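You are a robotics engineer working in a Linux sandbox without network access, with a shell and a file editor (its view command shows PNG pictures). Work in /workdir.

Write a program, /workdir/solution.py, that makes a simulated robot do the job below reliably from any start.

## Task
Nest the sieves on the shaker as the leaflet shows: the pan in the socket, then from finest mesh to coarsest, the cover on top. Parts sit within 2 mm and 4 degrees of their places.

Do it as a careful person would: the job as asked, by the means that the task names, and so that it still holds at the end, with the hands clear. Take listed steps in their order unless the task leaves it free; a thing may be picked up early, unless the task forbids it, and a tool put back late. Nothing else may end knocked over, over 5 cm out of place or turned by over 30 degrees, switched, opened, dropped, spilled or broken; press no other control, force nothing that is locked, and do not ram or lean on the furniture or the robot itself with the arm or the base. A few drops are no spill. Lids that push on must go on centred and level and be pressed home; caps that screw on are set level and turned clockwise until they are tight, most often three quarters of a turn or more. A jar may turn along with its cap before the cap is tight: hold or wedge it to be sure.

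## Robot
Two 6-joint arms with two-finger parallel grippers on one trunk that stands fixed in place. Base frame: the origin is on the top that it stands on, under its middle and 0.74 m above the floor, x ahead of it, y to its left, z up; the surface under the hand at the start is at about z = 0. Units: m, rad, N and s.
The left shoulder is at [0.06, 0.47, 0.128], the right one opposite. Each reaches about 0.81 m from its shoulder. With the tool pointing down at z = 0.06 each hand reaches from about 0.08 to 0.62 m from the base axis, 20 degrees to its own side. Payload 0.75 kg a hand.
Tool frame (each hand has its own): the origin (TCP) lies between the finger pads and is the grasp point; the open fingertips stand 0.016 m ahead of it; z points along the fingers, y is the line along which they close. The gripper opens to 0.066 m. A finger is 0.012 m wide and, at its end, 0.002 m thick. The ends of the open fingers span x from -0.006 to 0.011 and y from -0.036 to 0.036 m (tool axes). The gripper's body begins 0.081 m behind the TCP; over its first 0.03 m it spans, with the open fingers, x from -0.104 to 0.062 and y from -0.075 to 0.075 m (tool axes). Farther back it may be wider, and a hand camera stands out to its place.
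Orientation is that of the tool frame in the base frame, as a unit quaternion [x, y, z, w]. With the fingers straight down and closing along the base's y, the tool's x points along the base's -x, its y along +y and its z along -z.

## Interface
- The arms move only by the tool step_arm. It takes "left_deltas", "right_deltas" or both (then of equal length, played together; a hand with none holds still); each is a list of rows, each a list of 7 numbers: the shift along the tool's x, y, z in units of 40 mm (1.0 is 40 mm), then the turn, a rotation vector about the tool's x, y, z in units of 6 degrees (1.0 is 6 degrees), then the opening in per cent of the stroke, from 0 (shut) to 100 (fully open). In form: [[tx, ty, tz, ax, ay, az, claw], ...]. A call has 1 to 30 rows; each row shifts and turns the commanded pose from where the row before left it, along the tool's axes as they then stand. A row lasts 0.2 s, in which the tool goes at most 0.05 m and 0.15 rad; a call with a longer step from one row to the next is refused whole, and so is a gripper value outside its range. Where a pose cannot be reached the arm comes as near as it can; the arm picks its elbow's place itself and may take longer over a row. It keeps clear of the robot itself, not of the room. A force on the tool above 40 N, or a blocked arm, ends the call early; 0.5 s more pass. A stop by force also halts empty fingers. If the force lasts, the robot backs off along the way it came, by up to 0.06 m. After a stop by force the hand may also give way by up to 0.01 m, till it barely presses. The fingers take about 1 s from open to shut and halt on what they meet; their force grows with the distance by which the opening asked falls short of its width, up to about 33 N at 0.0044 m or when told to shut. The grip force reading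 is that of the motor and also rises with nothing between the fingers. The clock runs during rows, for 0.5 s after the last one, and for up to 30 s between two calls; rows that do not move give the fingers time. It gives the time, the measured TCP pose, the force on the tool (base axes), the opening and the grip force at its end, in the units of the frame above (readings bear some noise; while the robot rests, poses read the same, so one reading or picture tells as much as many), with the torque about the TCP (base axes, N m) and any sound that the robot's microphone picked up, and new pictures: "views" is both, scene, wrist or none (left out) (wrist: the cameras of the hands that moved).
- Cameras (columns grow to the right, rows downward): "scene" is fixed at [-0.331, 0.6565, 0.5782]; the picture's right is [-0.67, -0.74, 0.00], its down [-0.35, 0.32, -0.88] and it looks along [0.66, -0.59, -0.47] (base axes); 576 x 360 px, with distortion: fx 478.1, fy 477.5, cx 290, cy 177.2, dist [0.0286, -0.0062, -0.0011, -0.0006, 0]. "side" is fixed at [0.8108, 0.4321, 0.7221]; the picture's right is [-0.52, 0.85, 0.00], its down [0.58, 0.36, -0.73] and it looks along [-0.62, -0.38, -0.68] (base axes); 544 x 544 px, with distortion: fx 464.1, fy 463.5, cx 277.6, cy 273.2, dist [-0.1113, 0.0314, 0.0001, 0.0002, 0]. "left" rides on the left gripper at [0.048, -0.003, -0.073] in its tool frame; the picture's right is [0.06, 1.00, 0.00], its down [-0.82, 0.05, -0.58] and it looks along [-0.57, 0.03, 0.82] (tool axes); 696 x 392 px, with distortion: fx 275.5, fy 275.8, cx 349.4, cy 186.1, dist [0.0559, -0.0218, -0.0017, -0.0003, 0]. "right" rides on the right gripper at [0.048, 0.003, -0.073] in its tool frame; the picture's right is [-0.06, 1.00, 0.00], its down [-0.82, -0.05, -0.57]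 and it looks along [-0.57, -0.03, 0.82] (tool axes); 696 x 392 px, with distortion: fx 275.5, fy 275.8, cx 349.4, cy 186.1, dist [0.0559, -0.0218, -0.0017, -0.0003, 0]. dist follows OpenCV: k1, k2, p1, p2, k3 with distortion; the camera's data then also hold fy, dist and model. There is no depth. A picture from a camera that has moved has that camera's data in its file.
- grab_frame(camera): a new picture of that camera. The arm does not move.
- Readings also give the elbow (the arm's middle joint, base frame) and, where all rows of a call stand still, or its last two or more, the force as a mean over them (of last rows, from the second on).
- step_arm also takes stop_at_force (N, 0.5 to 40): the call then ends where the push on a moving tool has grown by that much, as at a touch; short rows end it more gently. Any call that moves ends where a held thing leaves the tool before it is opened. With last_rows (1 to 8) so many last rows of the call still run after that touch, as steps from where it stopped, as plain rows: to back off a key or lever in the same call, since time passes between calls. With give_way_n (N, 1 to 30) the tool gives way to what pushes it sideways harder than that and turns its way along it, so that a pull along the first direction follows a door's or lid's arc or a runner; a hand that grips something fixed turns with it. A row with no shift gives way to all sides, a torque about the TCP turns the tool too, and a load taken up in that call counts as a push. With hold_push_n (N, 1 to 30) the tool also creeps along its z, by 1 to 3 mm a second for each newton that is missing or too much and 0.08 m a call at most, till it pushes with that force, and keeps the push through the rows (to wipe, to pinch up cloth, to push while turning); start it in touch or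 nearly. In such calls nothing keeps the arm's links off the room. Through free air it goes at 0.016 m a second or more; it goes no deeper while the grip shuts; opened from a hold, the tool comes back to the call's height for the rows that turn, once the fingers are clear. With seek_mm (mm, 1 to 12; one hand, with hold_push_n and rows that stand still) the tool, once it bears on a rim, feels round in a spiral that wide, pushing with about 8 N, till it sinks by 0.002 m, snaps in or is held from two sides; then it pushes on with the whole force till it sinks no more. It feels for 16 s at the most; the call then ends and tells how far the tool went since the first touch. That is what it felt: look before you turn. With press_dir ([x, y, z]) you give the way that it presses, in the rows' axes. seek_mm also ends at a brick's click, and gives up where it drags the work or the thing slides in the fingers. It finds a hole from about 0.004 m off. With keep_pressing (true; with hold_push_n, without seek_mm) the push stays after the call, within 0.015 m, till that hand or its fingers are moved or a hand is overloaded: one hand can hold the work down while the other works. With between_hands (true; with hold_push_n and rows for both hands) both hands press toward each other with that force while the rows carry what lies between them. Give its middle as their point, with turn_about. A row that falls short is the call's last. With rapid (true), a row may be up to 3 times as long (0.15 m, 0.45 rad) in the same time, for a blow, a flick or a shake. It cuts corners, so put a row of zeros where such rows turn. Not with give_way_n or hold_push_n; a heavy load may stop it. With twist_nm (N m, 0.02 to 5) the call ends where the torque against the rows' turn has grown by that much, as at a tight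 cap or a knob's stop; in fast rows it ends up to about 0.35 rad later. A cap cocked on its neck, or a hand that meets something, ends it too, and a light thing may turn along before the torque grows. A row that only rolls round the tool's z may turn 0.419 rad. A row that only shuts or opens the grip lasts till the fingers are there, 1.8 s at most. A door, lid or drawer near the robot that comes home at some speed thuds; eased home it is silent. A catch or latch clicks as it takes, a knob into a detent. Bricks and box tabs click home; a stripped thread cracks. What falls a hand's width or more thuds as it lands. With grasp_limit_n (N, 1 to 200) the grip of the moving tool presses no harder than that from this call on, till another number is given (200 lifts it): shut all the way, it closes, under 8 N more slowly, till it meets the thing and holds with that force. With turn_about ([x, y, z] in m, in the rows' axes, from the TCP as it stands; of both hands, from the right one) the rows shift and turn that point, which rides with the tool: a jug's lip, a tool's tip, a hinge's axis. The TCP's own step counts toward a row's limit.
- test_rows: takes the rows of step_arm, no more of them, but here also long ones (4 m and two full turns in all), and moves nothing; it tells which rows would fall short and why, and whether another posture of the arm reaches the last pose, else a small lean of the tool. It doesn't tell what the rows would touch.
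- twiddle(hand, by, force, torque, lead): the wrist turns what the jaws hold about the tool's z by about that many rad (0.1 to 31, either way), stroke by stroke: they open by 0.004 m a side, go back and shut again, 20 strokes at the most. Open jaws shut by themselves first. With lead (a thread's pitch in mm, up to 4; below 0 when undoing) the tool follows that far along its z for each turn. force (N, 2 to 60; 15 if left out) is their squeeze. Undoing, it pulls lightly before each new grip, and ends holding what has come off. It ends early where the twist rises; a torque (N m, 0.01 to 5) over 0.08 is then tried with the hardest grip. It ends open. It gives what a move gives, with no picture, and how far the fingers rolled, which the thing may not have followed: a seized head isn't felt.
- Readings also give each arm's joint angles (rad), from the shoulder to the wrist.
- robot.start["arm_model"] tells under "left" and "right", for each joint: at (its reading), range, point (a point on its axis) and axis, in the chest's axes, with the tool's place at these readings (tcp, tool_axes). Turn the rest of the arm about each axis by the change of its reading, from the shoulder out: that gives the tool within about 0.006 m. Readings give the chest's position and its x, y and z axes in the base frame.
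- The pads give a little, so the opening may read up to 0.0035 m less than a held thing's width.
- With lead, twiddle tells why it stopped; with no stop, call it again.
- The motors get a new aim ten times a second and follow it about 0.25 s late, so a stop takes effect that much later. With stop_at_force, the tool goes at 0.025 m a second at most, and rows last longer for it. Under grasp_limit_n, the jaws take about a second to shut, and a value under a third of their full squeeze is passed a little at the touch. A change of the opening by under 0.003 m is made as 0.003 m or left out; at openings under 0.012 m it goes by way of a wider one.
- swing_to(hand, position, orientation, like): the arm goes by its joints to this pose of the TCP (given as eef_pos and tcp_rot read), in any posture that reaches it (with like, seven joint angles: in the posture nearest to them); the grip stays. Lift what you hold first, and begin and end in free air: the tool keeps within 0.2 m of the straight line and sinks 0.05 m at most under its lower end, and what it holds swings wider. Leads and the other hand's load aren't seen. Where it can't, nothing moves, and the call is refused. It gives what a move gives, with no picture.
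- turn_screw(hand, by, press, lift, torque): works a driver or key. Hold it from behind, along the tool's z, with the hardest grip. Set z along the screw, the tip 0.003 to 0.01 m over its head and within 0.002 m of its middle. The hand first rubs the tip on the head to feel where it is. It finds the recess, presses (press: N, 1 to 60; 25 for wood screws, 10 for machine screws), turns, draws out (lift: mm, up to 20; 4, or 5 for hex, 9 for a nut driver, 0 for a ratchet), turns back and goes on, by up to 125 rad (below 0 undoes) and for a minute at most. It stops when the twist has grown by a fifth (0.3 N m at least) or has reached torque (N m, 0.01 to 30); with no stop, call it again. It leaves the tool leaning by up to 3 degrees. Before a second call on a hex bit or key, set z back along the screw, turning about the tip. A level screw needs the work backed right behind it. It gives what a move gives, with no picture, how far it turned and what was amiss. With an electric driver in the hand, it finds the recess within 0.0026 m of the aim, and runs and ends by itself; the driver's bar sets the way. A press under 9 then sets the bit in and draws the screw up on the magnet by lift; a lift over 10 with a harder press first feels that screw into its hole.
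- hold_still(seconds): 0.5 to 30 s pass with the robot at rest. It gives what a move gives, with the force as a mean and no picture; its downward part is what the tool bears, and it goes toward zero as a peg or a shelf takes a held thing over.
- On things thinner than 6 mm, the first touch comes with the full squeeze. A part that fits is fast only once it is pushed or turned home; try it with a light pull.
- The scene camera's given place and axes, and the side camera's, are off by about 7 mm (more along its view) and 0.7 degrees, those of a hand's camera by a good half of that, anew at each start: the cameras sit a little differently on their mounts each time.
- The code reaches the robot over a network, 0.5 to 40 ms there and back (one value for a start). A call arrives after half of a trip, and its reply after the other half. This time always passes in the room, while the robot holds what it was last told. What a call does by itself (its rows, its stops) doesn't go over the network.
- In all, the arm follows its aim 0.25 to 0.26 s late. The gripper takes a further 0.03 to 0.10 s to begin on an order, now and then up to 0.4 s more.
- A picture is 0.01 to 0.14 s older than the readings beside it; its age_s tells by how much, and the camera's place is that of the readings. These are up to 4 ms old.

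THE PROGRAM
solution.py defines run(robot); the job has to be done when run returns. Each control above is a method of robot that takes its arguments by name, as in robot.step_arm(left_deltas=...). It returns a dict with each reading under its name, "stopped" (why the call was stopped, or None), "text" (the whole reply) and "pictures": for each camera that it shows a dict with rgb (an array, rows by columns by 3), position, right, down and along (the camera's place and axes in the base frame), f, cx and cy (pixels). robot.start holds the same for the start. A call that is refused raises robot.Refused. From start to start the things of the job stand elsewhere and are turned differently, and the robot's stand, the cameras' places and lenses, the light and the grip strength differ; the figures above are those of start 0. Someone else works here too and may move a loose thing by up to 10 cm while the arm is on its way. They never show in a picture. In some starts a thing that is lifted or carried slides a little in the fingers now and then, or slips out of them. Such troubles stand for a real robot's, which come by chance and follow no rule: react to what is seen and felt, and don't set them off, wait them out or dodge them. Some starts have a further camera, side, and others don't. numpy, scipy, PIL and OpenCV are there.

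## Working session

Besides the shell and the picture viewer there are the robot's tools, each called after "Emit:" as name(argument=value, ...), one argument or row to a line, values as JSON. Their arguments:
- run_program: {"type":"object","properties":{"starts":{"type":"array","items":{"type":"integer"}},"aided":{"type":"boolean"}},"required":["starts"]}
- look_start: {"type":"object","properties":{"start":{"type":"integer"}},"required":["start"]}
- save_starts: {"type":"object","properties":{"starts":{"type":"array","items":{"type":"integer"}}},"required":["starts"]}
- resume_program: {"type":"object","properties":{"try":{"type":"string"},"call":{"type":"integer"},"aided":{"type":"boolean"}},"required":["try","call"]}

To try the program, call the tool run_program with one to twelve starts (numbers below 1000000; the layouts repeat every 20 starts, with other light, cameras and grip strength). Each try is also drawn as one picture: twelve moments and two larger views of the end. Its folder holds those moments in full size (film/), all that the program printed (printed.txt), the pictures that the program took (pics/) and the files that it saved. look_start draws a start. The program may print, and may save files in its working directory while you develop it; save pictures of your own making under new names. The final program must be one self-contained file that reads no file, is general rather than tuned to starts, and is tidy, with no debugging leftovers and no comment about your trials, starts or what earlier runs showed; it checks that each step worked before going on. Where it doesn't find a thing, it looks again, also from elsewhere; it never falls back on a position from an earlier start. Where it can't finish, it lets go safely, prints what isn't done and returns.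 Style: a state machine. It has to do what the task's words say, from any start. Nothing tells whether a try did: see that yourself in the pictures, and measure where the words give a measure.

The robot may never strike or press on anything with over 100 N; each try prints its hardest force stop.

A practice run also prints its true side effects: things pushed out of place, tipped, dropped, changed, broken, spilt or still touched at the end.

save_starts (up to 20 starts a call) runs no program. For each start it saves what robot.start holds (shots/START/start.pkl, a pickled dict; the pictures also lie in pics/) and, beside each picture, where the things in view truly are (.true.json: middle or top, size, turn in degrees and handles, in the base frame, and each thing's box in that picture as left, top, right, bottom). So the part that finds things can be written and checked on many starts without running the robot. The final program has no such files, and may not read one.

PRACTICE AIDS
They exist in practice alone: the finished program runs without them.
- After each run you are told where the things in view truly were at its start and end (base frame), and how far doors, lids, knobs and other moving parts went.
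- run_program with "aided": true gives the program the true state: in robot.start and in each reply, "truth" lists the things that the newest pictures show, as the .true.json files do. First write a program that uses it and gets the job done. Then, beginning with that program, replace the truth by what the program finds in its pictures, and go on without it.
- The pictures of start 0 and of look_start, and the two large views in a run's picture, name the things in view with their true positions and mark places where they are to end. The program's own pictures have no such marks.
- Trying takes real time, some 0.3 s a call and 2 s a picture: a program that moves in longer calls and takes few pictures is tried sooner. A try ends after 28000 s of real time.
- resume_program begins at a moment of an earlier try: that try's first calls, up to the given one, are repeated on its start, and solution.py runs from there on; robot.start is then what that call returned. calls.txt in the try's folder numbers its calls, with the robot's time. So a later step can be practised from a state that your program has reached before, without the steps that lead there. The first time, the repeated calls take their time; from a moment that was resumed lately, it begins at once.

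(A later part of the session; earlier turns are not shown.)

View /workdir/tmp/a.png

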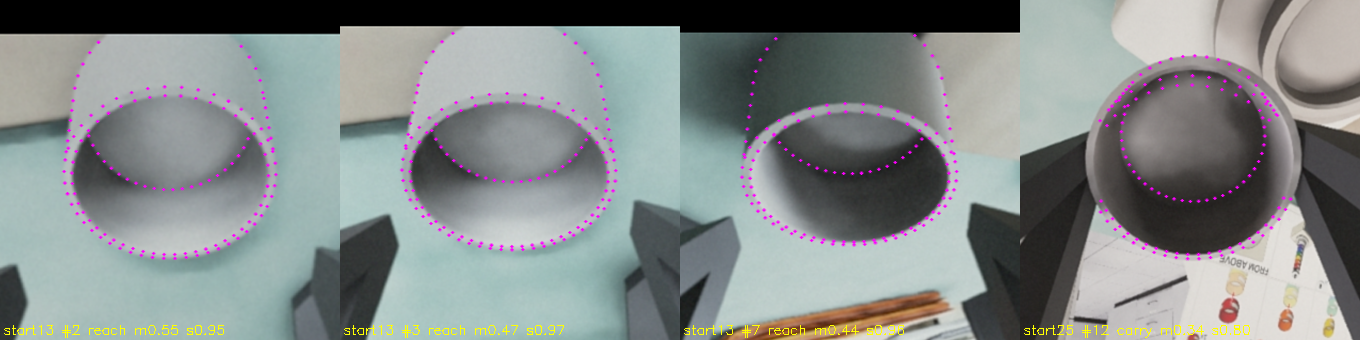

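```bash
cd /workdir; awk '/> carry pan/{f=1} f{print} /> retry pan/{n++; if(n==1) exit}' runs/014_start25/debug.txt | cut -c1-170; echo; awk '/> carry pan/{f=1} f{print} /> retry pan/{n++; if(n==1) exit}' runs/014_start27/debug.txt | cut -c1-170 | grep -A40 "> align"
```

```text
> carry pan right try 2
     travel 1 to [ 395.7 -144.6  139.6] short [-1.1 -4.1  2.4]
   fit#5 pic12 PAN m0.73 s0.77 d [ 0.   0.  -0.1] tilt [-0.  -0.4] tool [1.2 0.1 1.5]
   fit#6 pic12 SOCKET m0.64 s0.53 d [0.2 0.4 0.4] tilt [-0.2  0.2] tool [13.  70.9 59.6]
> align pan right try 2
     nudge [ 9.3 72.2  0. ] [-0.4 -0.1  8.6] got [10.5 73.8  0.3] lag [  2.  14. -12.  -3.   5.  -2.] 
     nudge [-1.4 -1.3 -6. ]  got [ 2.4  0.4 -1. ] lag [-2. 11.  7. -1. -2. -7.] 
     nudge [-3.7 -1.8 -6. ]  got [-4.3 -2.1 -9.4] lag [-1.  5.  6. -1. -4. -7.] 
     nudge [ 0.6  0.3 -3.8]  got [ 1.   0.1 -0.1] lag [-2. 12.  8.  3. -5. -9.] 
     nudge [-0.4  0.2 -3.7]  got [ 0.5 -0.1 -3.1] lag [-1. 11. 10.  2. -4. -7.] 
     nudge [-0.9  0.3 -2. ]  got [-1.6 -0.2 -3.7] lag [ 0.  9.  8.  2. -5. -9.] 
   fit#7 pic13 PAN m0.76 s0.77 d [-0. -0.  0.] tilt [-0.5 -0.4] tool [1.2 0.1 1.5]
   fit#8 pic13 SOCKET m0.67 s0.37 d [-0.1 -0.2  0. ] tilt [-0.   0.1] tool [15.2  0.2 39. ]
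   truth pan ([350, -91, 108], 1) on ([350, -90, 42], 0)
> lower pan right try 2
     nudge [ 0.4  0.7 -3. ]  got [-0.1  0.5 -1.7] lag [ 2. 14.  4.  1. -1. -6.] err [-0.5 -0.3 19.3]
     nudge [ 0.5  0.3 -2.9]  got [ 0.2  0.7 -3. ] lag [ 0. 15.  4.  4. -2. -7.] err [-0.3  0.5 16.3]
     nudge [ 0.3 -0.5 -1.3]  got [-0.3 -0.3 -0.9] lag [ 0. 18.  1.  1. -1. -8.] err [-0.6  0.2 15.4]
     nudge [ 0.6 -0.2 -1.2]  got [ 0.2  0.1 -1.9] lag [-1. 17.  0.  3. -2. -9.] err [-0.4  0.2 13.5]
     nudge [ 0.4 -0.2 -3. ]  got [ 1.4  0.2 -1.9] lag [-1. 15.  6.  1. -6. -7.] err [ 1.   0.5 11.6]
     nudge [-1.  -0.5 -3. ]  got [-1.2  0.1 -3.3] lag [-1. 17.  2. -1. -1. -6.] err [-0.2  0.6  8.3]
     nudge [ 0.2 -0.6 -3. ]  got [-0.4  0.1 -0.8] lag [-3. 21.  4.  2. -8. -6.] err [-0.6  0.6  7.5]
     nudge [ 0.8 -0.9 -3. ]  got [-0.1  0.2 -1. ] lag [ -6.  27.   3.   3. -12.  -9.] err [-0.7  0.8  6.5]
     nudge [ 0.8 -0.9 -3. ]  got [ 0.  -0.1 -0.2] lag [ -7.  33.   3.   2. -18. -10.] err [-0.7  0.7  6.3]
     nudge [ 0.8 -0.9 -2.9]  got [ 0.3  0.1 -2.9] lag [ -8.  34.   2.   1. -20.  -6.] err [-0.3  0.8  3.4]
     nudge [ 0.5 -1.1 -1.3]  got [ 0.1 -0.2 -0. ] lag [ -8.  38.   1.  -5. -21.  -1.] err [-0.2  0.6  3.3]
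     nudge [ 0.4 -1.1 -1.3]  got [ 0.5  0.  -0.4] lag [-10.  39.   2.  -7. -22.   0.] err [0.2 0.6 2.9]
     nudge [-0.4 -1.1 -1.2]  got [ 0.1 -0.2  0. ] lag [-10.  39.   6. -13. -27.   4.] err [0.3 0.5 3. ]
     nudge [-0.7 -1.  -1.2]  got [ 0.1 -0.1  0.1] lag [-12.  39.  11. -11. -31.   0.] err [0.4 0.4 3.1]
     nudge [-0.8 -0.9 -1.2]  got [ 0.5  0.1 -0.6] lag [-15.  38.  14. -11. -29.   0.] err [0.9 0.5 2.5]
     nudge [-1.1 -0.5  0. ]  got [ 0.3 -0.1 -0.6] lag [-15.  36.  14. -15. -21.   3.] err [1.2 0.4 1.9]
     nudge [-1.2 -0.4  0. ]  got [ 0.1 -0.  -0.2] lag [-16.  32.  19. -14. -22.   2.] err [1.3 0.4 1.7]
     nudge [-1.3 -0.4  0. ]  got [-0.  -0.1 -0.1] lag [-16.  29.  22. -15. -20.   2.] err [1.3 0.3 1.5]
     nudge [-1.3 -0.3  0. ]  got [-0.  -0.1 -0.1] lag [-17.  27.  23. -15. -15.   0.] err [1.3 0.2 1.5]
     nudge [-1.3 -0.2  0. ]  got [ 0.2 -0.9 -0.7] lag [-15.  25.  22. -15.  -5.  -2.] err [ 1.5 -0.7  0.8]
     nudge [-1.5  0.7  0. ]  got [-0.   0.  -0.8] lag [-14.  19.  28. -16.  -5.   0.] err [ 1.5 -0.7 -0. ]
     nudge [-1.5  0.7  0. ]  got [ 0.2  0.1 -1.1] lag [-12.  15.  28. -21.   3.   6.] err [ 1.7 -0.6 -1.1]
     nudge [-1.7  0.6  0. ]  got [-0.   0.  -0.2] lag [-10.  10.  35. -22.   2.   9.] err [ 1.7 -0.6 -1.3]
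     nudge [-1.7  0.6  0. ]  got [-0.1  0.1 -0. ] lag [-11.   9.  35. -17.  11.   6.] err [ 1.6 -0.5 -1.4]
     nudge [-1.5  0.5  0. ]  got [-0.1 -0.  -0.1] lag [-10.   6.  38. -16.  14.   6.] err [ 1.6 -0.5 -1.5]
     nudge [-1.5  0.5  0. ]  got [-0.1  0.1  0. ] lag [-10.   5.  38. -16.  22.   6.] err [ 1.4 -0.4 -1.5]
     nudge [-1.3  0.4  0. ]  got [-0.2  0.1 -0.1] lag [ -9.   3.  40. -17.  25.   6.] err [ 1.2 -0.3 -1.6]
     nudge [-1.2  0.3  0. ]  got [-1.   0.3 -0.2] lag [-10.   2.  41. -14.  24.   6.] err [ 0.2  0.1 -1.7]
   fit#9 pic14 PAN m0.45 s0.77 d [-0.9 -0.5  2.4] tilt [-1.8 -6.5] tool [ 1.1  0.6 -1.1]
   fit#10 pic14 PAN m0.69 s0.75 d [-1.6 -2.5  4.2] tilt [-2.1 -4.6] tool [ 2.2  0.  -3.6]
   truth pan ([349, -91, 90], 5) on ([350, -90, 42], 0)
> retry pan right try 2

> align pan right try 1
     nudge [ 8.5 69.4  0. ] [-0.2  0.3  8.5] got [11.3 67.3 -1. ] lag [ 3. 10. -5. -3.  1.  1.] 
     nudge [-2.5  2.5 -6. ]  got [ 0.6  2.7 -1.3] lag [  2.   6.  16.   0. -13.   0.] 
     nudge [-3.  -0.2 -6. ]  got [-2.   0.2 -7.2] lag [  0.   2.  19.   3. -12.  -2.] 
     nudge [-1.  -0.3 -5.3]  got [-1.7  0.2 -5.7] lag [ -1.   4.  14.   4. -10.  -4.] 
     nudge [ 0.6 -0.5 -2.2]  got [ 0.5 -0.2 -0.6] lag [ -1.   8.  14.   3. -10.  -4.] 
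     nudge [ 0.2 -0.3 -1.8]  got [-0.5  0.1 -1.5] lag [-3. 10. 11.  7. -9. -8.] 
     nudge [ 0.7 -0.4 -1.2]  got [ 0.4 -0.7 -0.9] lag [-2. 12.  9.  4. -8. -5.] 
     nudge [ 0.2  0.3 -1.2]  got [ 0.4  0.1 -0.9] lag [-1. 12. 10.  4. -9. -5.] 
   fit#7 pic12 PAN m0.78 s0.78 d [-0. -0.  0.] tilt [-0.3 -0.3] tool [1.  0.1 1.4]
   fit#8 pic12 SOCKET m0.64 s0.37 d [-0.2 -0.7 -0. ] tilt [ 0. -0.] tool [16.1  0.2 38.7]
   truth pan ([301, -39, 109], 0) on ([300, -40, 42], 0)
> lower pan right try 1
     nudge [-0.9  0.4 -3. ]  got [-1.6  0.4 -4.6] lag [-1. 11.  7.  5. -8. -4.] err [-0.7 -0.  16.6]
     nudge [ 0.7  0.  -1.5]  got [ 0.5  0.2 -2.2] lag [-1. 10.  7.  6. -9. -6.] err [-0.2  0.2 14.5]
     nudge [ 0.2 -0.2 -3. ]  got [ 1.  -0.2 -1. ] lag [ -1.  12.  10.   7. -10.  -6.] err [ 0.7 -0.1 13.4]
     nudge [-0.7  0.1 -3. ]  got [-0.8  0.  -3.1] lag [-1. 12.  9.  7. -9. -8.] err [-0.1 -0.  10.3]
     nudge [ 0.1  0.  -3. ]  got [ 0.4  0.3 -2.5] lag [ -1.  13.  10.   5. -10.  -7.] err [0.4 0.3 7.8]
     nudge [-0.4 -0.2 -3. ]  got [-0.6  0.1 -2.6] lag [ -1.  13.  12.   3. -13.  -4.] err [-0.2  0.3  5.2]
     nudge [ 0.2 -0.3 -2.3]  got [ 0.3 -0.  -2.6] lag [ -2.  14.   9.   5. -10.  -8.] err [0.1 0.3 2.6]
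     nudge [-0.1 -0.3 -1.2]  got [-0.   0.  -1.1] lag [-2. 14.  9.  2. -8. -3.] err [0.1 0.3 1.5]
   fit#9 pic13 PAN m0.72 s0.78 d [-0. -0.  0.] tilt [-0.3 -0.3] tool [1.  0.1 1.3]
   truth pan ([300, -40, 89], 0) on ([300, -40, 42], 0)
> release pan right try 1
     nudge [ 0.   0.  33.5]  got [-2.7  0.1 11.5] lag [ -3. -22.  -9.   2.   5.  -3.] 
     nudge [ 0.  0. 22.]  got [ 1.  -0.1 22.4] lag [ -2. -22.  -8.  -1.   4.   2.] 
     nudge [-7.9 -0.3 28.7]  got [-7.5 -0.8 29.1] lag [ -1. -20.  -9.  -2.   4.   2.] 
   fit#10 pic14 PAN m0.68 s0.95 d [-0.1 -0.5 -0.3] tilt [-0.1 -0.4] tool [12.1  0.1 65.4]
   truth pan ([300, -40, 88], 0) on ([300, -40, 42], 0)
> accept pan right try 1
   astray est [-0.2 -0.7 18.6] socket [299.3 -43.9  84.4]
> choose purple right try 0
     travel 1 to [ 250.  -380.1  250. ] short [ 4.5  1.4 -0.7]
     travel 1 to [360.1 310.2 156. ] short [-2.7  1.5  2.3]
   scan pic 15 {'purple': 0.86, 'red': 0.78, 'cover': 0.81, 'green': 0.76} True
   grasp cost 0.1 lean 20 swerve 10 offsets [ 1.8  0.1  0.  -2.3 -2.8  0.2]
> reach purple left try 1
     travel 1 to [355.1 311.8  90.9] short [ 0.4 -1.5 -4. ]
   fit#11 pic16 SIEVE m0.83 s0.97 d [ 0.1 -1.3  0.2] tilt [0.2 0.1] tool [ 8.1  0.9 46.4]
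     nudge [0. 0. 0.] [-0.2 -1.4 -0. ] got [0.2 1.1 0. ] lag [  3. -19.   7.  -7.  -3.   6.] 
     nudge [ 7.8 -0.5 -0. ]  got [ 3.5 -0.5  3.9] lag [ 4.  8. -8. -7. -4.  6.] 
--
> align purple left try 1
     nudge [  7.4 -70.9   0. ] [-0.1  0.  -7.1] got [  6.5 -73.   -0.7] lag [ -1.  -3.   7.  10. -10.  -5.] 
     nudge [ 0.6  2.3 -6. ]  got [ 1.1  0.7 -2.1] lag [ -4.   1.  13.  10. -14. -10.] 
     nudge [-0.5  1.6 -6. ]  got [-0.8  2.6 -5.7] lag [ -2.   3.  11.  10. -13. -10.] 
     nudge [ 0.3 -1.  -3.5]  got [ 0.6  0.  -3.2] lag [  0.   2.  14.   9. -15.  -8.] 
     nudge [-0.3 -1.  -1.7]  got [ 0.5  0.1 -1.3] lag [  2.  -1.  20.   8. -18.  -6.] 
     nudge [-0.8 -1.1 -1.2]  got [-0.4 -0.2 -1.7] lag [  4.  -3.  21.   8. -18.  -4.] 
   fit#16 pic20 SIEVE m0.74 s0.75 d [-0.  0.  0.] tilt [-0.2  0. ] tool [-0.   0.3 -2.5]
   fit#17 pic20 PAN m0.76 s0.27 d [0.3 0.2 0.1] tilt [ 0.1 -0. ] tool [13.8 -0.2 34.8]
   truth purple ([300, -40, 127], 0) on ([300, -40, 88], 0)
> lower purple left try 1
     nudge [-0.2 -0.3 -3. ]  got [ 0.1 -0.8 -3.4] lag [  3.  -3.  18.   8. -16.  -3.] err [ 0.3 -0.5 12.4]
     nudge [-0.3  0.5 -1.9]  got [ 0.7  0.  -1.1] lag [  3.  -5.  24.   6. -18.  -3.] err [ 0.9 -0.5 11.3]
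     nudge [-0.9  0.5 -1.2]  got [-0.5  0.1 -2.1] lag [  2.  -7.  24.   6. -17.  -4.] err [ 0.4 -0.3  9.2]
     nudge [-0.4  0.3 -3. ]  got [-1.3 -0.2 -4.6] lag [  0.  -7.  20.  10. -16. -10.] err [-0.9 -0.6  4.6]
     nudge [ 0.9  0.5 -2. ]  got [ 0.1 -0.2 -0.6] lag [ -1.  -1.  14.   9. -13. -10.] err [-0.8 -0.7  4. ]
     nudge [ 0.9  0.8 -1.6]  got [ 0.8  0.4 -2.6] lag [ -1.  -4.  17.   9. -17. -11.] err [ 0.  -0.3  1.3]
   fit#18 pic21 SIEVE m0.75 s0.75 d [-0.  0.  0.] tilt [-0.  -0.1] tool [-0.   0.3 -2.6]
   truth purple ([300, -39, 112], 0) on ([300, -40, 88], 0)
> release purple left try 1
     nudge [ 0.  0. 37.]  got [ 1.4  1.  31.3] lag [  0. -17.  21.   7. -14.  -6.] 
     nudge [-8.4 -0.  28.5]  got [-7.1  0.5 12.3] lag [  1. -42.  12.   4.  -7.  -3.] 
   fit#19 pic22 SIEVE m0.77 s0.97 d [0.2 1.2 0.3] tilt [0.2 0.3] tool [ 9.1 -0.2 41.3]
   truth purple ([300, -39, 112], 0) on ([300, -40, 88], 0)
> accept purple left try 1
   astray est [ 0.1  1.  43.6] socket [298.4 -43.3  84.5]
> choose blue left try 0
     travel 1 to [250.  379.9 250. ] short [ 2.3 -2.8 -0.3]
     travel 1 to [ 322.6 -237.5  157.7] short [-1.  -2.2  3.8]
   scan pic 23 {'blue': 0.85} True
   grasp cost 0.1 lean 20 swerve 0 offsets [ 0.   0.1 -0.2 -1.5  1.7 -1.1]
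> reach blue right try 1
     travel 1 to [ 314.9 -238.9   91.3] short [ 1.   1.1 -1.9]
   fit#20 pic24 SIEVE m0.73 s0.96 d [ 0.2 -0.5  0.4] tilt [-0.  -0.3] tool [10.6 -0.4 47.9]
     nudge [  6.6  -0.1 -10. ]  got [ 5.   0.3 -2.1] lag [  3.  17.   4. -12. -12.  11.] 
     nudge [  1.6  -0.5 -10. ]  got [ 4.1  0.1 -8.4] lag [  1.  17.   8. -10.  -8.  11.] 
     nudge [-2.5 -0.6 -7.2]  got [-3.   0.1 -7.9] lag [ -0.  17.   6. -10.  -7.   8.] 
     nudge [ 0.5 -0.7 -2.9]  got [ 0.4  0.2 -3.5] lag [-3. 16.  5. -8. -5.  4.] 
     nudge [ 0.2 -0.8 -1.2]  got [ 0.4 -0.8 -1.4] lag [ -3.  15.   5. -10.  -4.   7.] 
   fit#21 pic25 SIEVE m0.75 s0.97 d [-0.4 -0.2 -0.1] tilt [-0.  -0.3] tool [10.4  0.3 23.4]
     nudge [ -0.7   0.5 -10. ]  got [  0.3   0.2 -10. ] lag [-1. 13.  7. -9. -2.  5.] 
--
> align blue right try 1
     nudge [ 6.4 71.   0. ] [-0.4  0.1  8.3] got [ 4.5 69.1 -1.1] lag [  1.  17. -16.   4.   2.  -5.] 
     nudge [ 2.2  1.5 -6. ]  got [ 3.4  2.5 -4.2] lag [ 0. 15. -7.  1. -3.  2.] 
     nudge [-1.2 -1.  -6. ]  got [ 1.3  0.3 -2.7] lag [-2. 13.  5.  0. -5. -0.] 
     nudge [-2.6 -1.3 -6. ]  got [-1.7 -0.9 -7.9] lag [-4.  8.  6.  6. -4. -6.] 
     nudge [-0.9 -0.4 -1.9]  got [-0.9 -0.8 -2.9] lag [-3.  7.  5.  4. -3. -4.] 
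   fit#25 pic28 SIEVE m0.86 s0.75 d [ 0. -0.  0.] tilt [-0.3 -0. ] tool [ 0.7  0.2 -1.4]
   fit#26 pic28 SIEVE m0.70 s0.33 d [-0.3 -0.5 -0.1] tilt [-0.  -0.1] tool [15.5  1.  36.8]
   truth blue ([301, -39, 153], 0) on ([300, -39, 112], 0)
> lower blue right try 1
     nudge [-1.   0.6 -3. ]  got [-1.2  0.  -4.2] lag [-1.  5.  6.  3. -4.  0.] err [-0.2 -0.5 12.8]
     nudge [ 0.2  0.5 -2.1]  got [ 0.1  0.1 -1.4] lag [ 0.  7.  4.  2. -2.  0.] err [-0.1 -0.4 11.4]
     nudge [ 0.1  0.4 -1.3]  got [ 0.1  0.1 -0.7] lag [ 1.  9.  3.  3. -1.  0.] err [-0.  -0.4 10.6]
     nudge [ 0.   0.4 -1.2]  got [ 0.5  0.2 -0.3] lag [ 2. 10.  4.  2. -0.  3.] err [ 0.5 -0.2 10.3]
     nudge [-0.5  0.2 -1.2]  got [-0.9  0.1 -2.3] lag [3. 9. 1. 0. 1. 4.] err [-0.5 -0.1  8. ]
     nudge [ 0.5  0.1 -3. ]  got [ 1.2  0.1 -0.4] lag [ 2. 11.  7.  3. -3.  2.] err [ 0.7 -0.   7.6]
     nudge [-0.7  0.  -3. ]  got [-0.4  0.4 -3.1] lag [ 1. 10.  8.  3. -3.  1.] err [0.3 0.3 4.5]
     nudge [-0.3 -0.3 -1.9]  got [-0.8  0.4 -2.4] lag [ 0. 10.  7.  2. -3.  3.] err [-0.5  0.7  2.1]
     nudge [ 0.5 -0.7  0. ]  got [ 0.   0.  -0.2] lag [-1. 12.  4.  3. -2.  1.] err [-0.5  0.7  1.9]
     nudge [ 0.6 -1.   0. ]  got [-0.1 -0.  -1.2] lag [-3. 12. -0.  2.  0. -1.] err [-0.6  0.7  0.7]
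     nudge [ 0.8 -0.9  0. ]  got [ 0.2 -1.1 -0.2] lag [-3. 14. -3.  2.  2. -0.] err [-0.4 -0.5  0.5]
     nudge [0.4 0.5 0. ]  got [0. 0. 0.] lag [-2. 15. -5.  2.  2.  1.] err [-0.4 -0.5  0.5]
     nudge [0.8 0.9 0. ]  got [-0.   0.  -0.5] lag [ 1. 16. -8. -0.  2.  4.] err [-0.4 -0.5  0. ]
     nudge [0.8 0.9 0. ]  got [ 0.3  0.1 -0.3] lag [  3.  17. -11.  -1.   3.   6.] err [-0.1 -0.3 -0.3]
   fit#27 pic29 SIEVE m0.81 s0.75 d [ 0. -0. -0.] tilt [-0.3 -0.2] tool [ 0.7  0.2 -1.4]
   truth blue ([300, -40, 136], 0) on ([300, -39, 112], 0)
> release blue right try 1
     nudge [ 0.  0. 37.]  got [-0.2 -0.2 23.5] lag [  3.  -8. -19.  -2.   9.   6.] 
     nudge [ 0.   0.  13.5]  got [ 0.5  0.2 11.7] lag [  3. -13. -16.  -3.   4.   8.] 
     nudge [-7.8 -0.1 28.7]  got [-5.3 -0.3 27.1] lag [  2. -21. -10.  -2.   4.   7.] 
   fit#28 pic30 SIEVE m0.79 s0.94 d [ 0.6 -0.2 -0.6] tilt [-0.1 -0.7] tool [14.8  0.2 58.5]
   truth blue ([300, -39, 136], 0) on ([300, -39, 112], 0)
> accept blue right try 1
   astray est [ 0.4  0.4 66.6] socket [298.1 -43.6  84.2]
> choose green right try 0
     travel 1 to [ 250.  -380.1  250. ] short [ 4.2  1.4 -1.2]
     travel 1 to [394.  208.1 151.4] short [-0.7  1.7  3. ]
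   scan pic 31 {'green': 0.83} True
   grasp cost 0.0 lean 25 swerve 10 offsets [ 1.8  0.2  0.1 -2.3 -2.9  0.1]
> reach green left try 1
     travel 1 to [399.7 209.1  85.6] short [ 0.1 -1.6 -6.8]
--
> align green left try 1
     nudge [  9.  -71.5   0. ] [-0.  -0.  -7.1] got [ 10.7 -73.2  -0.2] lag [  2.  -9.  23.   8. -21.  -4.] 
     nudge [-1.9  1.5 -6. ]  got [-0.  -0.3 -5.2] lag [ -2. -16.  37.   9. -27.  -6.] 
     nudge [-1.9  1.8 -5.9]  got [ -1.7   0.8 -11. ] lag [ -3. -23.  33.   9. -26.  -7.] 
   fit#34 pic36 SIEVE m0.72 s0.75 d [-0.1  0.1  0.1] tilt [ 0.2 -0.9] tool [-0.5  0.4 -0.9]
   fit#35 pic36 SIEVE m0.47 s0.27 d [0.7 0.4 0.1] tilt [ 0. -0.] tool [16.9  2.1 34.7]
   truth green ([299, -40, 175], 1) on ([300, -39, 136], 0)
> lower green left try 1
     nudge [ 0.1  1.2 -3. ]  got [-0.2  1.  -3.9] lag [ -3. -23.  30.  10. -26.  -9.] err [-0.3 -0.2 11.8]
     nudge [ 0.3  0.2 -1.5]  got [-0.   0.2 -1.5] lag [ -3. -21.  28.  10. -25.  -9.] err [-0.3  0.  10.3]
     nudge [ 0.3 -0.  -1.2]  got [0.6 1.  0. ] lag [ -1. -19.  28.   9. -23.  -7.] err [ 0.3  1.1 10.3]
     nudge [-0.3 -1.1 -1.2]  got [ 0.1  0.  -2.2] lag [  1. -21.  28.   8. -21.  -4.] err [0.4 1.1 8.1]
     nudge [-0.4 -1.1  0. ]  got [-0.  -0.  -0.1] lag [  3. -23.  30.   7. -21.  -1.] err [0.4 1.1 8. ]
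     nudge [-0.4 -1.1  0. ]  got [-0.3 -1.   0. ] lag [  4. -23.  31.   7. -21.   0.] err [0.1 0.1 8. ]
     nudge [-0.1 -0.1 -3. ]  got [-0.4 -1.1 -3. ] lag [  3. -23.  30.   4. -22.  -0.] err [-0.3 -1.   5. ]
     nudge [ 0.3  1.  -2.2]  got [-0.1  0.  -2.7] lag [  1. -21.  26.   5. -19.  -2.] err [-0.4 -1.   2.3]
< truncated lines 191-255 >
...-8. -10.] 
     nudge [-0.4  0.6 -9.6]  got [ 2.3 -0.1 -5.3] lag [ -3.   8.  12.  12.  -6. -13.] 
     nudge [-2.7  0.8 -6.6]  got [-1.7  1.1 -6.7] lag [-2.  5. 16. 10. -8. -5.] 
--
> align orange left try 1
     nudge [  5.4 -71.    0. ] [-0.4 -0.1 -7.4] got [  3.8 -72.8  -1.5] lag [ 0. -8. 10.  8. -4. -5.] 
     nudge [ 1.3  2.  -6. ]  got [ 1.3 -0.4 -4.4] lag [-5. -8. 15. 10. -7. -8.] 
     nudge [-0.   2.4 -5.3]  got [ 0.5  1.7 -5.9] lag [-6. -9. 14.  9. -4. -9.] 
     nudge [-0.6  0.7 -2. ]  got [-0.2  1.1 -4.6] lag [ -4. -14.  16.   7.  -7.  -7.] 
   fit#52 pic52 SIEVE m0.68 s0.75 d [-0.1  0.1  0.1] tilt [-0.1 -0. ] tool [-1.3  0.4 -0.9]
   fit#53 pic52 SIEVE m0.49 s0.28 d [ 0.3 -0.1  0. ] tilt [ 0.1 -0. ] tool [15.2  0.4 34.4]
   truth orange ([299, -39, 222], 0) on ([299, -39, 184], 0)
> lower orange left try 1
     nudge [ 0.7 -0.1 -3. ]  got [ 0.8  0.1 -1.4] lag [ -5. -13.  19.   8.  -9.  -8.] err [ 0.1  0.2 13.6]
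     nudge [-0.1 -0.2 -2.5]  got [ 0.4  1.  -2.2] lag [ -2. -13.  20.   7.  -7.  -5.] err [ 0.5  1.1 11.4]
     nudge [-0.5 -1.1 -1.3]  got [-0.1 -0.2 -3. ] lag [ -1. -17.  20.   7.  -7.  -3.] err [0.4 0.9 8.4]
     nudge [-0.5 -1.1  0. ]  got [-0.3  0.1 -1.3] lag [  2. -20.  21.   6.  -7.  -1.] err [0.2 1.1 7. ]
     nudge [-0.2 -1.2  0. ]  got [-0.3 -2.  -1.6] lag [  1. -20.  16.   5.  -5.  -0.] err [-0.1 -0.9  5.4]
     nudge [0.1 0.9 0. ]  got [ 0.   0.1 -0. ] lag [ -1. -19.  16.   6.  -4.  -2.] err [-0.1 -0.9  5.4]
     nudge [0.1 1.2 0. ]  got [-0.1  0.6 -0. ] lag [ -2. -18.  14.   7.  -4.  -3.] err [-0.1 -0.3  5.4]
     nudge [ 0.1  0.3 -2.4]  got [-0.1  0.4 -1.6] lag [ -2. -20.  19.   6.  -9.  -6.] err [-0.2  0.1  3.8]
     nudge [ 0.2 -0.1 -1.5]  got [-0.  -0.5 -2.5] lag [ -3. -19.  16.   8.  -7.  -7.] err [-0.2 -0.4  1.3]
     nudge [0.2 0.4 0. ]  got [-0.  -0.  -0.2] lag [ -4. -18.  13.   9.  -6.  -8.] err [-0.2 -0.4  1.1]
     nudge [0.4 0.8 0. ]  got [ 0.3  1.1 -0. ] lag [ -3. -17.  11.   6.  -4.  -3.] err [0.1 0.7 1.1]
     nudge [-0.1 -0.7  0. ]  got [0.  0.1 0.1] lag [ -1. -18.  12.   5.  -4.  -2.] err [0.1 0.8 1.2]
     nudge [-0.2 -1.2  0. ]  got [0. 0. 0.] lag [  2. -19.  14.   4.  -5.   1.] err [0.1 0.8 1.2]
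     nudge [-0.2 -1.2  0. ]  got [ 0.1 -1.1  0.1] lag [  2. -20.  17.   4.  -6.   1.] err [ 0.3 -0.3  1.3]
     nudge [-0.3  0.3  0. ]  got [0. 0. 0.] lag [  1. -21.  19.   4.  -7.   0.] err [ 0.3 -0.3  1.3]
     nudge [-0.6  0.5  0. ]  got [0. 0. 0.] lag [  0. -24.  23.   5.  -8.  -1.] err [ 0.3 -0.3  1.3]
     nudge [-0.8  0.8  0. ]  got [-0.1 -0.3 -0.9] lag [ -2. -26.  24.   6.  -7.  -3.] err [ 0.1 -0.6  0.4]
     nudge [-0.3  1.2  0. ]  got [-0.1 -0.  -0.1] lag [ -4. -26.  22.   5.  -5.  -5.] err [ 0.  -0.6  0.3]
     nudge [-0.   1.2  0. ]  got [-0.1  0.3 -0. ] lag [ -6. -25.  21.   5.  -4.  -7.] err [-0.1 -0.3  0.3]
   fit#54 pic53 SIEVE m0.63 s0.75 d [ 0.1 -0.1 -0.1] tilt [0.1 0.2] tool [-1.3  0.4 -0.8]
   truth orange ([299, -40, 207], 0) on ([299, -39, 183], 0)
> release orange left try 1
     nudge [ 0.  0. 37.]  got [-2.4  1.5 44.6] lag [ -5. -13.  26.   7. -13.  -5.] 
     nudge [-10.8   0.   27.6]  got [-8.5  1.  20.4] lag [ -3. -23.  20.   5.  -6.   1.] 
   fit#55 pic54 SIEVE m0.63 s0.88 d [ 0.6 -0.5 -0.4] tilt [0.1 0.4] tool [16.2 -1.1 63.4]
   truth orange ([299, -40, 208], 0) on ([299, -39, 184], 0)
> accept orange left try 1
   astray est [  0.2   0.7 138.9] socket [298.7 -43.4  83.3]
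> choose red left try 0
     travel 2 to [293.8 205.6 154.4] short [ 2.3 -4.   4.4]
   scan pic 55 {'red': 0.83} True
   grasp cost 0.1 lean 25 swerve -20 offsets [ 1.7  0.3  0.2 -2.3 -3.   0.1]
--
> align red left try 1
     nudge [  6.9 -69.1   0. ] [-0.2  0.1 -7.2] got [  6.2 -67.8   0.2] lag [  2.  -9.  14.   7. -11.  -4.] 
     nudge [ 0.9 -1.2 -6. ]  got [ 2.8 -2.4 -5.2] lag [  1. -15.  26.   6. -11.  -2.] 
     nudge [-1.9  1.2 -5. ]  got [  0.6  -0.1 -17.1] lag [ -2. -35.  23.   7. -10.  -4.] 
     nudge [-2.5  1.3  0. ]  got [-0.6  0.8 -1.2] lag [ -5. -47.  39.  11. -18.  -7.] 
     nudge [-1.9  0.6  0. ]  got [-1.1  0.1 -5. ] lag [ -6. -52.  33.  12. -14.  -9.] 
   fit#61 pic60 SIEVE m0.68 s0.75 d [-0.   0.1  0. ] tilt [ 0.4 -1.7] tool [-2.5  0.5 -2.1]
   fit#62 pic60 SIEVE m0.59 s0.11 d [ 0.2  0.  -0. ] tilt [-0. -0.] tool [ 7.6  0.7 21.5]
   truth red ([298, -40, 232], 2) on ([298, -40, 208], 0)
> lower red left try 1
     nudge [0.1 0.4 0. ]  got [0.4 0.5 0.2] lag [ -5. -51.  30.  11. -13.  -6.] err [0.2 0.1 1.9]
     nudge [-0.2 -0.1 -1.2]  got [0. 0. 0.] lag [ -5. -53.  39.  11. -18.  -6.] err [0.2 0.1 1.9]
     nudge [-0.2 -0.1 -1.2]  got [-0.8  0.2 -0.2] lag [ -5. -49.  33.  10. -15.  -7.] err [-0.6  0.3  1.7]
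     nudge [ 0.6 -0.3  0. ]  got [-0.1  0.   0. ] lag [ -4. -45.  28.  10. -13.  -6.] err [-0.7  0.3  1.7]
     nudge [ 1.1 -0.5  0. ]  got [-0.3 -0.1  0.2] lag [ -3. -40.  20.  11. -12.  -4.] err [-1.   0.2  1.9]
     nudge [ 1.2 -0.3  0. ]  got [0.6 0.1 4.9] lag [ -3. -35.  27.  11. -16.  -4.] err [-0.5  0.3  6.8]
     nudge [ 0.4 -0.3 -3. ]  got [ 0.1 -0.   0.1] lag [ -2. -37.  40.  11. -28.  -4.] err [-0.4  0.3  6.9]
     nudge [ 0.7 -0.5 -3. ]  got [ 1.7 -0.2 -0.4] lag [ -1. -35.  43.  10. -23.  -3.] err [1.2 0.1 6.5]
   fit#63 pic61 SIEVE m0.71 s0.75 d [-0.  0.  0.] tilt [-0.  -0.7] tool [-2.5  0.5 -2.1]
   truth red ([299, -41, 237], 1) on ([299, -40, 208], 0)
> retry red left try 1
     nudge [ 0.  0. 38.]  got [-2.5  0.5 42.8] lag [ -1. -18.  30.  11. -15.   1.] 
> carry red left try 2
     travel 1 to [352.    1.1 274.1] short [  3.6  -7.6 -16.1]
     nudge [ 0.   0.  21.1]  got [-5.4  0.9 36.9] lag [ -2. -23.  38.   6. -20.  -0.] 
   fit#64 pic62 SIEVE m0.78 s0.75 d [ 0.1 -0.1 -0.1] tilt [ 0.  -0.1] tool [-2.6  0.5 -2. ]
   fit#65 pic62 SIEVE m0.69 s0.60 d [-0.1  0.7  0.7] tilt [-0.   0.4] tool [ 24.7 -68.5  67.8]
> align red left try 2
     nudge [  4.2 -68.4   0. ] [-0.2 -0.  -7. ] got [  5.2 -67.6   0.5] lag [  0. -40.  72.  12. -37.  -1.] 
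     nudge [-0.9 -1.  -6. ]  got [  3.5  -1.  -20.9] lag [  0. -61.  61.  12. -28.  -2.] 
     nudge [-4.4  0.  -6. ]  got [-3.2 -0.5 -9.4] lag [ -0. -66.  57.  11. -26.  -1.] 
     nudge [-1.2  0.5 -3. ]  got [-2.7  0.1 -2.6] lag [  0. -58.  45.   8. -22.  -1.] 
     nudge [ 1.5  0.4 -1.5]  got [-0.1  0.4 -0.1] lag [  0. -52.  39.   8. -23.  -3.] 
     nudge [ 1.6 -0.  -1.5]  got [0. 0. 0.] lag [  0. -45.  34.   8. -24.  -3.] 
     nudge [ 1.6 -0.  -1.5]  got [ 1.1 -0.2  0.5] lag [ -0. -41.  33.   9. -23.  -3.] 
     nudge [ 0.5  0.2 -1.8]  got [ 0.5 -0.2  0.4] lag [ -2. -37.  32.  10. -19.  -3.] 
     nudge [ 0.1  0.4 -2. ]  got [0.9 0.1 0.3] lag [ -2. -42.  48.  10. -27.  -4.] 
     nudge [-0.9  0.3 -2.2]  got [ 0.8  0.  -5.8] lag [ -3. -49.  47.  11. -22.  -6.] 
     nudge [-1.6  0.2  0. ]  got [-0.6 -0.1 -5.9] lag [ -3. -57.  42.   9. -20.  -6.] 
   fit#66 pic63 SIEVE m0.70 s0.75 d [-0.   0.1  0. ] tilt [ 0.6 -1.8] tool [-2.5  0.4 -2. ]
   fit#67 pic63 SIEVE m0.52 s0.12 d [-0.2 -0.1  0. ] tilt [0. 0.] tool [10.5  0.4 26.9]
   truth red ([298, -40, 239], 2) on ([299, -40, 208], 0)
> lower red left try 2
     nudge [-0.4  0.1 -3. ]  got [-0.3  0.1 -2.3] lag [ -3. -56.  42.   9. -21.  -7.] err [ 0.  -0.1  5.4]
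     nudge [-0.   0.1 -2.4]  got [-1.1  0.1 -1.3] lag [ -4. -51.  36.  11. -19.  -7.] err [-1.1 -0.   4.2]
     nudge [ 1.1 -0.  -1.7]  got [ 1.  -0.1 -0.8] lag [ -4. -47.  32.  11. -14.  -7.] err [-0.1 -0.1  3.4]
     nudge [ 0.1  0.1 -1.3]  got [ 0.3  0.1 -1.9] lag [ -3. -49.  34.  10. -16.  -7.] err [0.2 0.  1.5]
   fit#68 pic64 SIEVE m0.69 s0.75 d [ 0. -0. -0.] tilt [ 0.4 -1.6] tool [-2.6  0.5 -2. ]
   truth red ([298, -40, 233], 2) on ([298, -39, 208], 0)
> release red left try 2
     nudge [ 0.  0. 37.]  got [-4.7  0.4 53.4] lag [ -4. -18.  31.  14. -19.  -5.] 
     nudge [-10.4  -0.4  27.7]  got [-8.5  0.4 28.7] lag [ -3. -52.  99.  14. -52.  -3.] 
   fit#69 pic65 SIEVE m0.70 s0.78 d [-0.5  0.1 -0.7] tilt [0.2 0.5] tool [20.1 -1.2 80.1]
   truth red ([298, -39, 232], 0) on ([298, -39, 208], 0)
> accept red left try 2
   astray est [ -0.9   1.3 162.7] socket [298.6 -43.3  83.2]
> choose black left try 0
     travel 1 to [250.  379.9 250. ] short [ 4.5 -5.2 -0.3]
     travel 1 to [ 310.8 -328.3  147.1] short [-1.6 -1.2  1.7]
   scan pic 66 {} True
   fit#70 pic66 SIEVE m0.62 s1.00 d [0.4 3.  3.8] tilt [-2.6  0.4] tool [-24.3   5.1 112.5]
   grasp cost 0.2 lean 20 swerve -10 offsets [ 0.   0.4 -0.3 -1.5  1.8 -1.2]
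> reach black right try 1
     travel 1 to [ 301.1 -323.7   84. ] short [ 0.9  2.1 -0.8]
   fit#71 pic67 SIEVE m0.87 s0.97 d [ 0.1 -2.5  6.3] tilt [0.1 0.1] tool [ 9.3 -4.  43.1]
     nudge [0. 0. 0.] [0.3 2.1 0.2] got [-3.3  1.7 -1.3] lag [-6.  0. -7. -9.  8. -3.] 
     nudge [10.4 -8.  -0. ]  got [ 8.9 -9.   3. ] lag [  3.  15.  -8. -19.   0.  13.] 
     nudge [  1.4   1.  -10. ]  got [ 6.8  0.8 -6.9] lag [  5.   8.   7. -21.   1.  14.] 
--
> align black right try 1
     nudge [ 7.1 73.3  0. ] [-0.5  0.   8.9] got [ 9.2 75.1 -0.1] lag [-0.  9. -5. -0.  2. -4.] 
     nudge [-2.3 -1.5 -6. ]  got [ 0.3  0.3 -7.8] lag [-4. -6. 13.  1. -8. -3.] 
     nudge [-2.6 -1.8 -5. ]  got [  0.3  -1.7 -12.3] lag [ -6. -22.  14.   5.  -7.  -4.] 
     nudge [-2.9 -0.1  0. ]  got [-1.8 -1.4 -1.9] lag [ -3. -29.  17.   3.  -9.  -0.] 
     nudge [-1.1  1.3  0. ]  got [-2.6  0.2 -0.8] lag [ -0. -22.   5.   3.  -4.  -0.] 
     nudge [1.5 1.2 0. ]  got [ 0.1  1.4 -0.5] lag [  0. -18.  -2.   1.  -2.   4.] 
     nudge [ 1.3 -0.3  0. ]  got [0.  0.6 0.2] lag [ -1. -12. -11.  -1.   1.   3.] 
     nudge [ 1.3 -0.9  0. ]  got [ 0.9 -0.4  2.6] lag [ -2.  -5. -13.   1.   6.   1.] 
   fit#76 pic71 SIEVE m0.85 s0.77 d [-0. -0.  0.] tilt [0.3 1.2] tool [ 0.6  0.2 -1.6]
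   fit#77 pic71 SIEVE m0.53 s0.18 d [ 0.2 -0.2 -0. ] tilt [-0.  -0.1] tool [12.9 -0.5 33.2]
   truth black ([297, -39, 269], 1) on ([298, -39, 232], 0)
> lower black right try 1
     nudge [ 0.1 -1.1 -2.1]  got [ 0.2 -1.4 -0. ] lag [-3. -8.  0.  4. -3. -2.] err [ 0.1 -0.3 12.9]
     nudge [-0.1  0.3 -2.1]  got [ 0.7 -0.4 -2. ] lag [ -1. -10.   2.   3.  -1.  -0.] err [ 0.8 -0.7 10.8]
     nudge [-0.8  0.7 -1.2]  got [ 0.1  0.6 -3. ] lag [ -1. -16.   5.   2.  -3.  -0.] err [ 0.9 -0.   7.9]
     nudge [-0.9  0.   0. ]  got [-0.4  0.1 -2.8] lag [ -1. -19.   1.   2.  -0.   2.] err [0.5 0.1 5.1]
     nudge [-0.5 -0.1 -2.3]  got [-0.2 -0.1 -3.7] lag [ -0. -23.   3.   1.  -3.   2.] err [0.3 0.  1.4]
   fit#78 pic72 SIEVE m0.84 s0.77 d [ 0.1  0.  -0.1] tilt [0.5 1.6] tool [ 0.5  0.1 -1.5]
   truth black ([299, -40, 257], 2) on ([298, -40, 232], 0)
> release black right try 1
     nudge [ 0.  0. 37.]  got [-6.5  0.  49.2] lag [  0.  18. -20.  -2.  12.   5.] 
     nudge [-8.9 -0.3 28.4]  got [-6.9 -0.3 28.6] lag [-1. 10. -9. -0. 10.  5.] 
   fit#79 pic73 SIEVE m0.81 s0.88 d [ 1.3 -0.2 -0.3] tilt [ 0.1 -0.1] tool [17.3 -0.8 77.8]
   truth black ([298, -40, 256], 0) on ([298, -40, 232], 0)
> accept black right try 1
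   astray est [ -0.9   0.3 187.1] socket [298.3 -43.7  82.9]
> choose cover right try 0
     travel 3 to [210.8  90.5 128.3] short [-0.9  0.1  1.8]
   scan pic 74 {'cover': 0.92} True
   grasp cost 0.1 lean 20 swerve 0 offsets [ 0.   0.4 -0.3 -1.5  1.8 -1.1]
> reach cover right try 1
     travel 1 to [235.  110.9  93.4] short [ -0.7   1.2 -17.2]
     nudge [ 0.   0.  19.2]  got [-0.8 -2.  12.4] lag [ -1. -43.   6.   8.  -0.  -1.] 
   fit#80 pic75 COVER m0.89 s1.00 d [0.2 0.2 0.5] tilt [0. 0.] tool [14.3  2.1 68.5]
     nudge [0. 0. 0.] [ 2.2 -0.3  0.1] got [1.5 1.3 5.5] lag [ -3. -43.  26.  10. -15.  -7.] 
     nudge [  6.6   0.4 -10. ]  got [ 3.4 -0.7  4.6] lag [ -1.  -7.   6.   9. -14.  -4.] 
     nudge [  3.2   1.2 -10. ]  got [ 3.6 -0.  -4.5] lag [  2.   2.   6.   9. -12.  -4.] 
     nudge [ -0.4   1.2 -10. ]  got [ 2.7  1.3 -3.5] lag [ 3.  6. 16.  5. -9.  0.] 
     nudge [ -3.   -0.1 -10. ]  got [ -4.   -0.1 -15.9] lag [  2.  -2.  14.   8. -11.  -4.] 
     nudge [ 0.9  0.  -7.5]  got [ 1.1 -0.1 -2.8] lag [  2.   6.  14.  11. -12.  -4.] 
--
> align cover right try 1
     nudge [ 7.1 70.3  0. ] [-0.1  0.2  8.1] got [ 5.8 68.5  2.9] lag [  1.  12. -13.   4.   2.  -2.] 
     nudge [ 1.5  1.5 -6. ]  got [ 3.5  1.1 -3.7] lag [ 3.  3.  8.  1. -4.  2.] 
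     nudge [-2.1  0.5 -6. ]  got [  2.2   0.2 -15.3] lag [  4. -17.  10.  -1.  -4.   3.] 
     nudge [-4.3  0.2 -6. ]  got [ -2.5   0.3 -10.4] lag [  3. -28.  12.   1.  -5.  -1.] 
     nudge [-1.8 -0.1 -1.2]  got [-1.  -0.  -1.1] lag [  3. -31.  17.   2.  -7.  -1.] 
   fit#85 pic79 COVER m0.81 s0.63 d [-0.  0. -0.] tilt [0.4 0.7] tool [ 9.   0.  18.2]
   fit#86 pic79 SIEVE m0.57 s0.31 d [-0.1 -0.1  0. ] tilt [ 0. -0.] tool [16.2 -0.  35.9]
   truth cover ([300, -39, 293], 1) on ([299, -39, 256], 0)
> lower cover right try 1
     nudge [-0.7 -0.3 -3. ]  got [-0.9  0.  -3.1] lag [  2. -31.  17.   2.  -7.  -2.] err [-0.2  0.4 12.9]
     nudge [ 0.2 -0.4 -2.1]  got [ 0.1  0.2 -2.7] lag [  1. -32.  16.   1.  -7.  -3.] err [-0.1  0.6 10.2]
     nudge [ 0.1 -0.6 -1.2]  got [-0.5 -0.2 -0.6] lag [ -0. -29.  14.   3.  -6.  -4.] err [-0.6  0.4  9.6]
     nudge [ 0.6 -0.4 -3. ]  got [ 0.4  0.  -2.4] lag [ -1. -29.  16.   3.  -8.  -5.] err [-0.1  0.4  7.2]
     nudge [ 0.1 -0.4 -3. ]  got [ 0.3  0.2 -3.8] lag [ -3. -29.  13.   4.  -5.  -8.] err [0.2 0.6 3.4]
     nudge [-0.4 -1.1 -1.3]  got [-0.8 -0.4 -1.4] lag [ -4. -27.  10.   4.  -4.  -8.] err [-0.6  0.2  2. ]
     nudge [ 0.6 -0.2 -1.2]  got [ 0.  -0.2 -0. ] lag [ -4. -26.  13.   4.  -8.  -8.] err [-0.6 -0.   2. ]
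     nudge [ 1.2  0.  -1.2]  got [ 1.2 -0.5 -0.8] lag [ -3. -23.   9.   4.  -2.  -6.] err [ 0.7 -0.5  1.2]
     nudge [-0.6  0.5  0. ]  got [-0.   0.2 -1.3] lag [ -3. -24.   5.   4.   2.  -5.] err [ 0.7 -0.3 -0.1]
     nudge [-1.1  0.5  0. ]  got [-0.8 -0.1  0.1] lag [ -1. -25.   8.   4.   1.  -7.] err [-0.1 -0.3 -0. ]
     nudge [0.2 0.3 0. ]  got [0. 0. 0.] lag [ -1. -25.   7.   4.   1.  -6.] err [-0.1 -0.3 -0. ]
     nudge [0.3 0.7 0. ]  got [-0.2  0.5 -0. ] lag [  0. -23.   4.   3.   2.  -3.] err [-0.2  0.1 -0. ]
   fit#87 pic80 COVER m0.83 s0.62 d [-0. -0.  0.] tilt [0.3 0.5] tool [ 9.1 -0.  18.2]
   truth cover ([300, -40, 278], 0) on ([300, -39, 256], 0)
> release cover right try 1
     nudge [ 0.   0.  30.5]  got [-6.   0.9 43.3] lag [-2.  6.  1.  2. -3. -5.] 
     nudge [-9.3 -0.  28.2]  got [-9.5 -0.6 27.9] lag [ -3.  12. -10.   6.   6.  -1.] 
   fit#88 pic81 COVER m0.83 s0.90 d [ 0.4 -0.2  0.1] tilt [ 0.3 -0.1] tool [21.1 -0.5 90.1]
   truth cover ([300, -40, 278], 0) on ([300, -39, 256], 0)
> accept cover right try 1
   astray est [  0.2   0.5 190.3] socket [298.9 -43.7  82.6]
> choose cover right try 0
   grasp cost 0.1 lean 20 swerve 13 offsets [-0.   0.5 -0.3 -1.6  1.8 -1.2]
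> finish cover right try 0
     travel 1 to [ 250.  -380.1  250. ] short [ 2.5 -0.6  0.3]
> report cover right try 0
     travel 1 to [ 235.5 -157.2  232.6] short [ 0.5 -4.   7. ]
     travel 1 to [ 250.  -380.1  250. ] short [ 0.4 -0.6 -2.5]
     travel 1 to [244.   74.1 232.6] short [ 0.7  0.1 -0.1]
     travel 1 to [250.  379.9 250. ] short [ 2.5 -4.9 -1.1]
```

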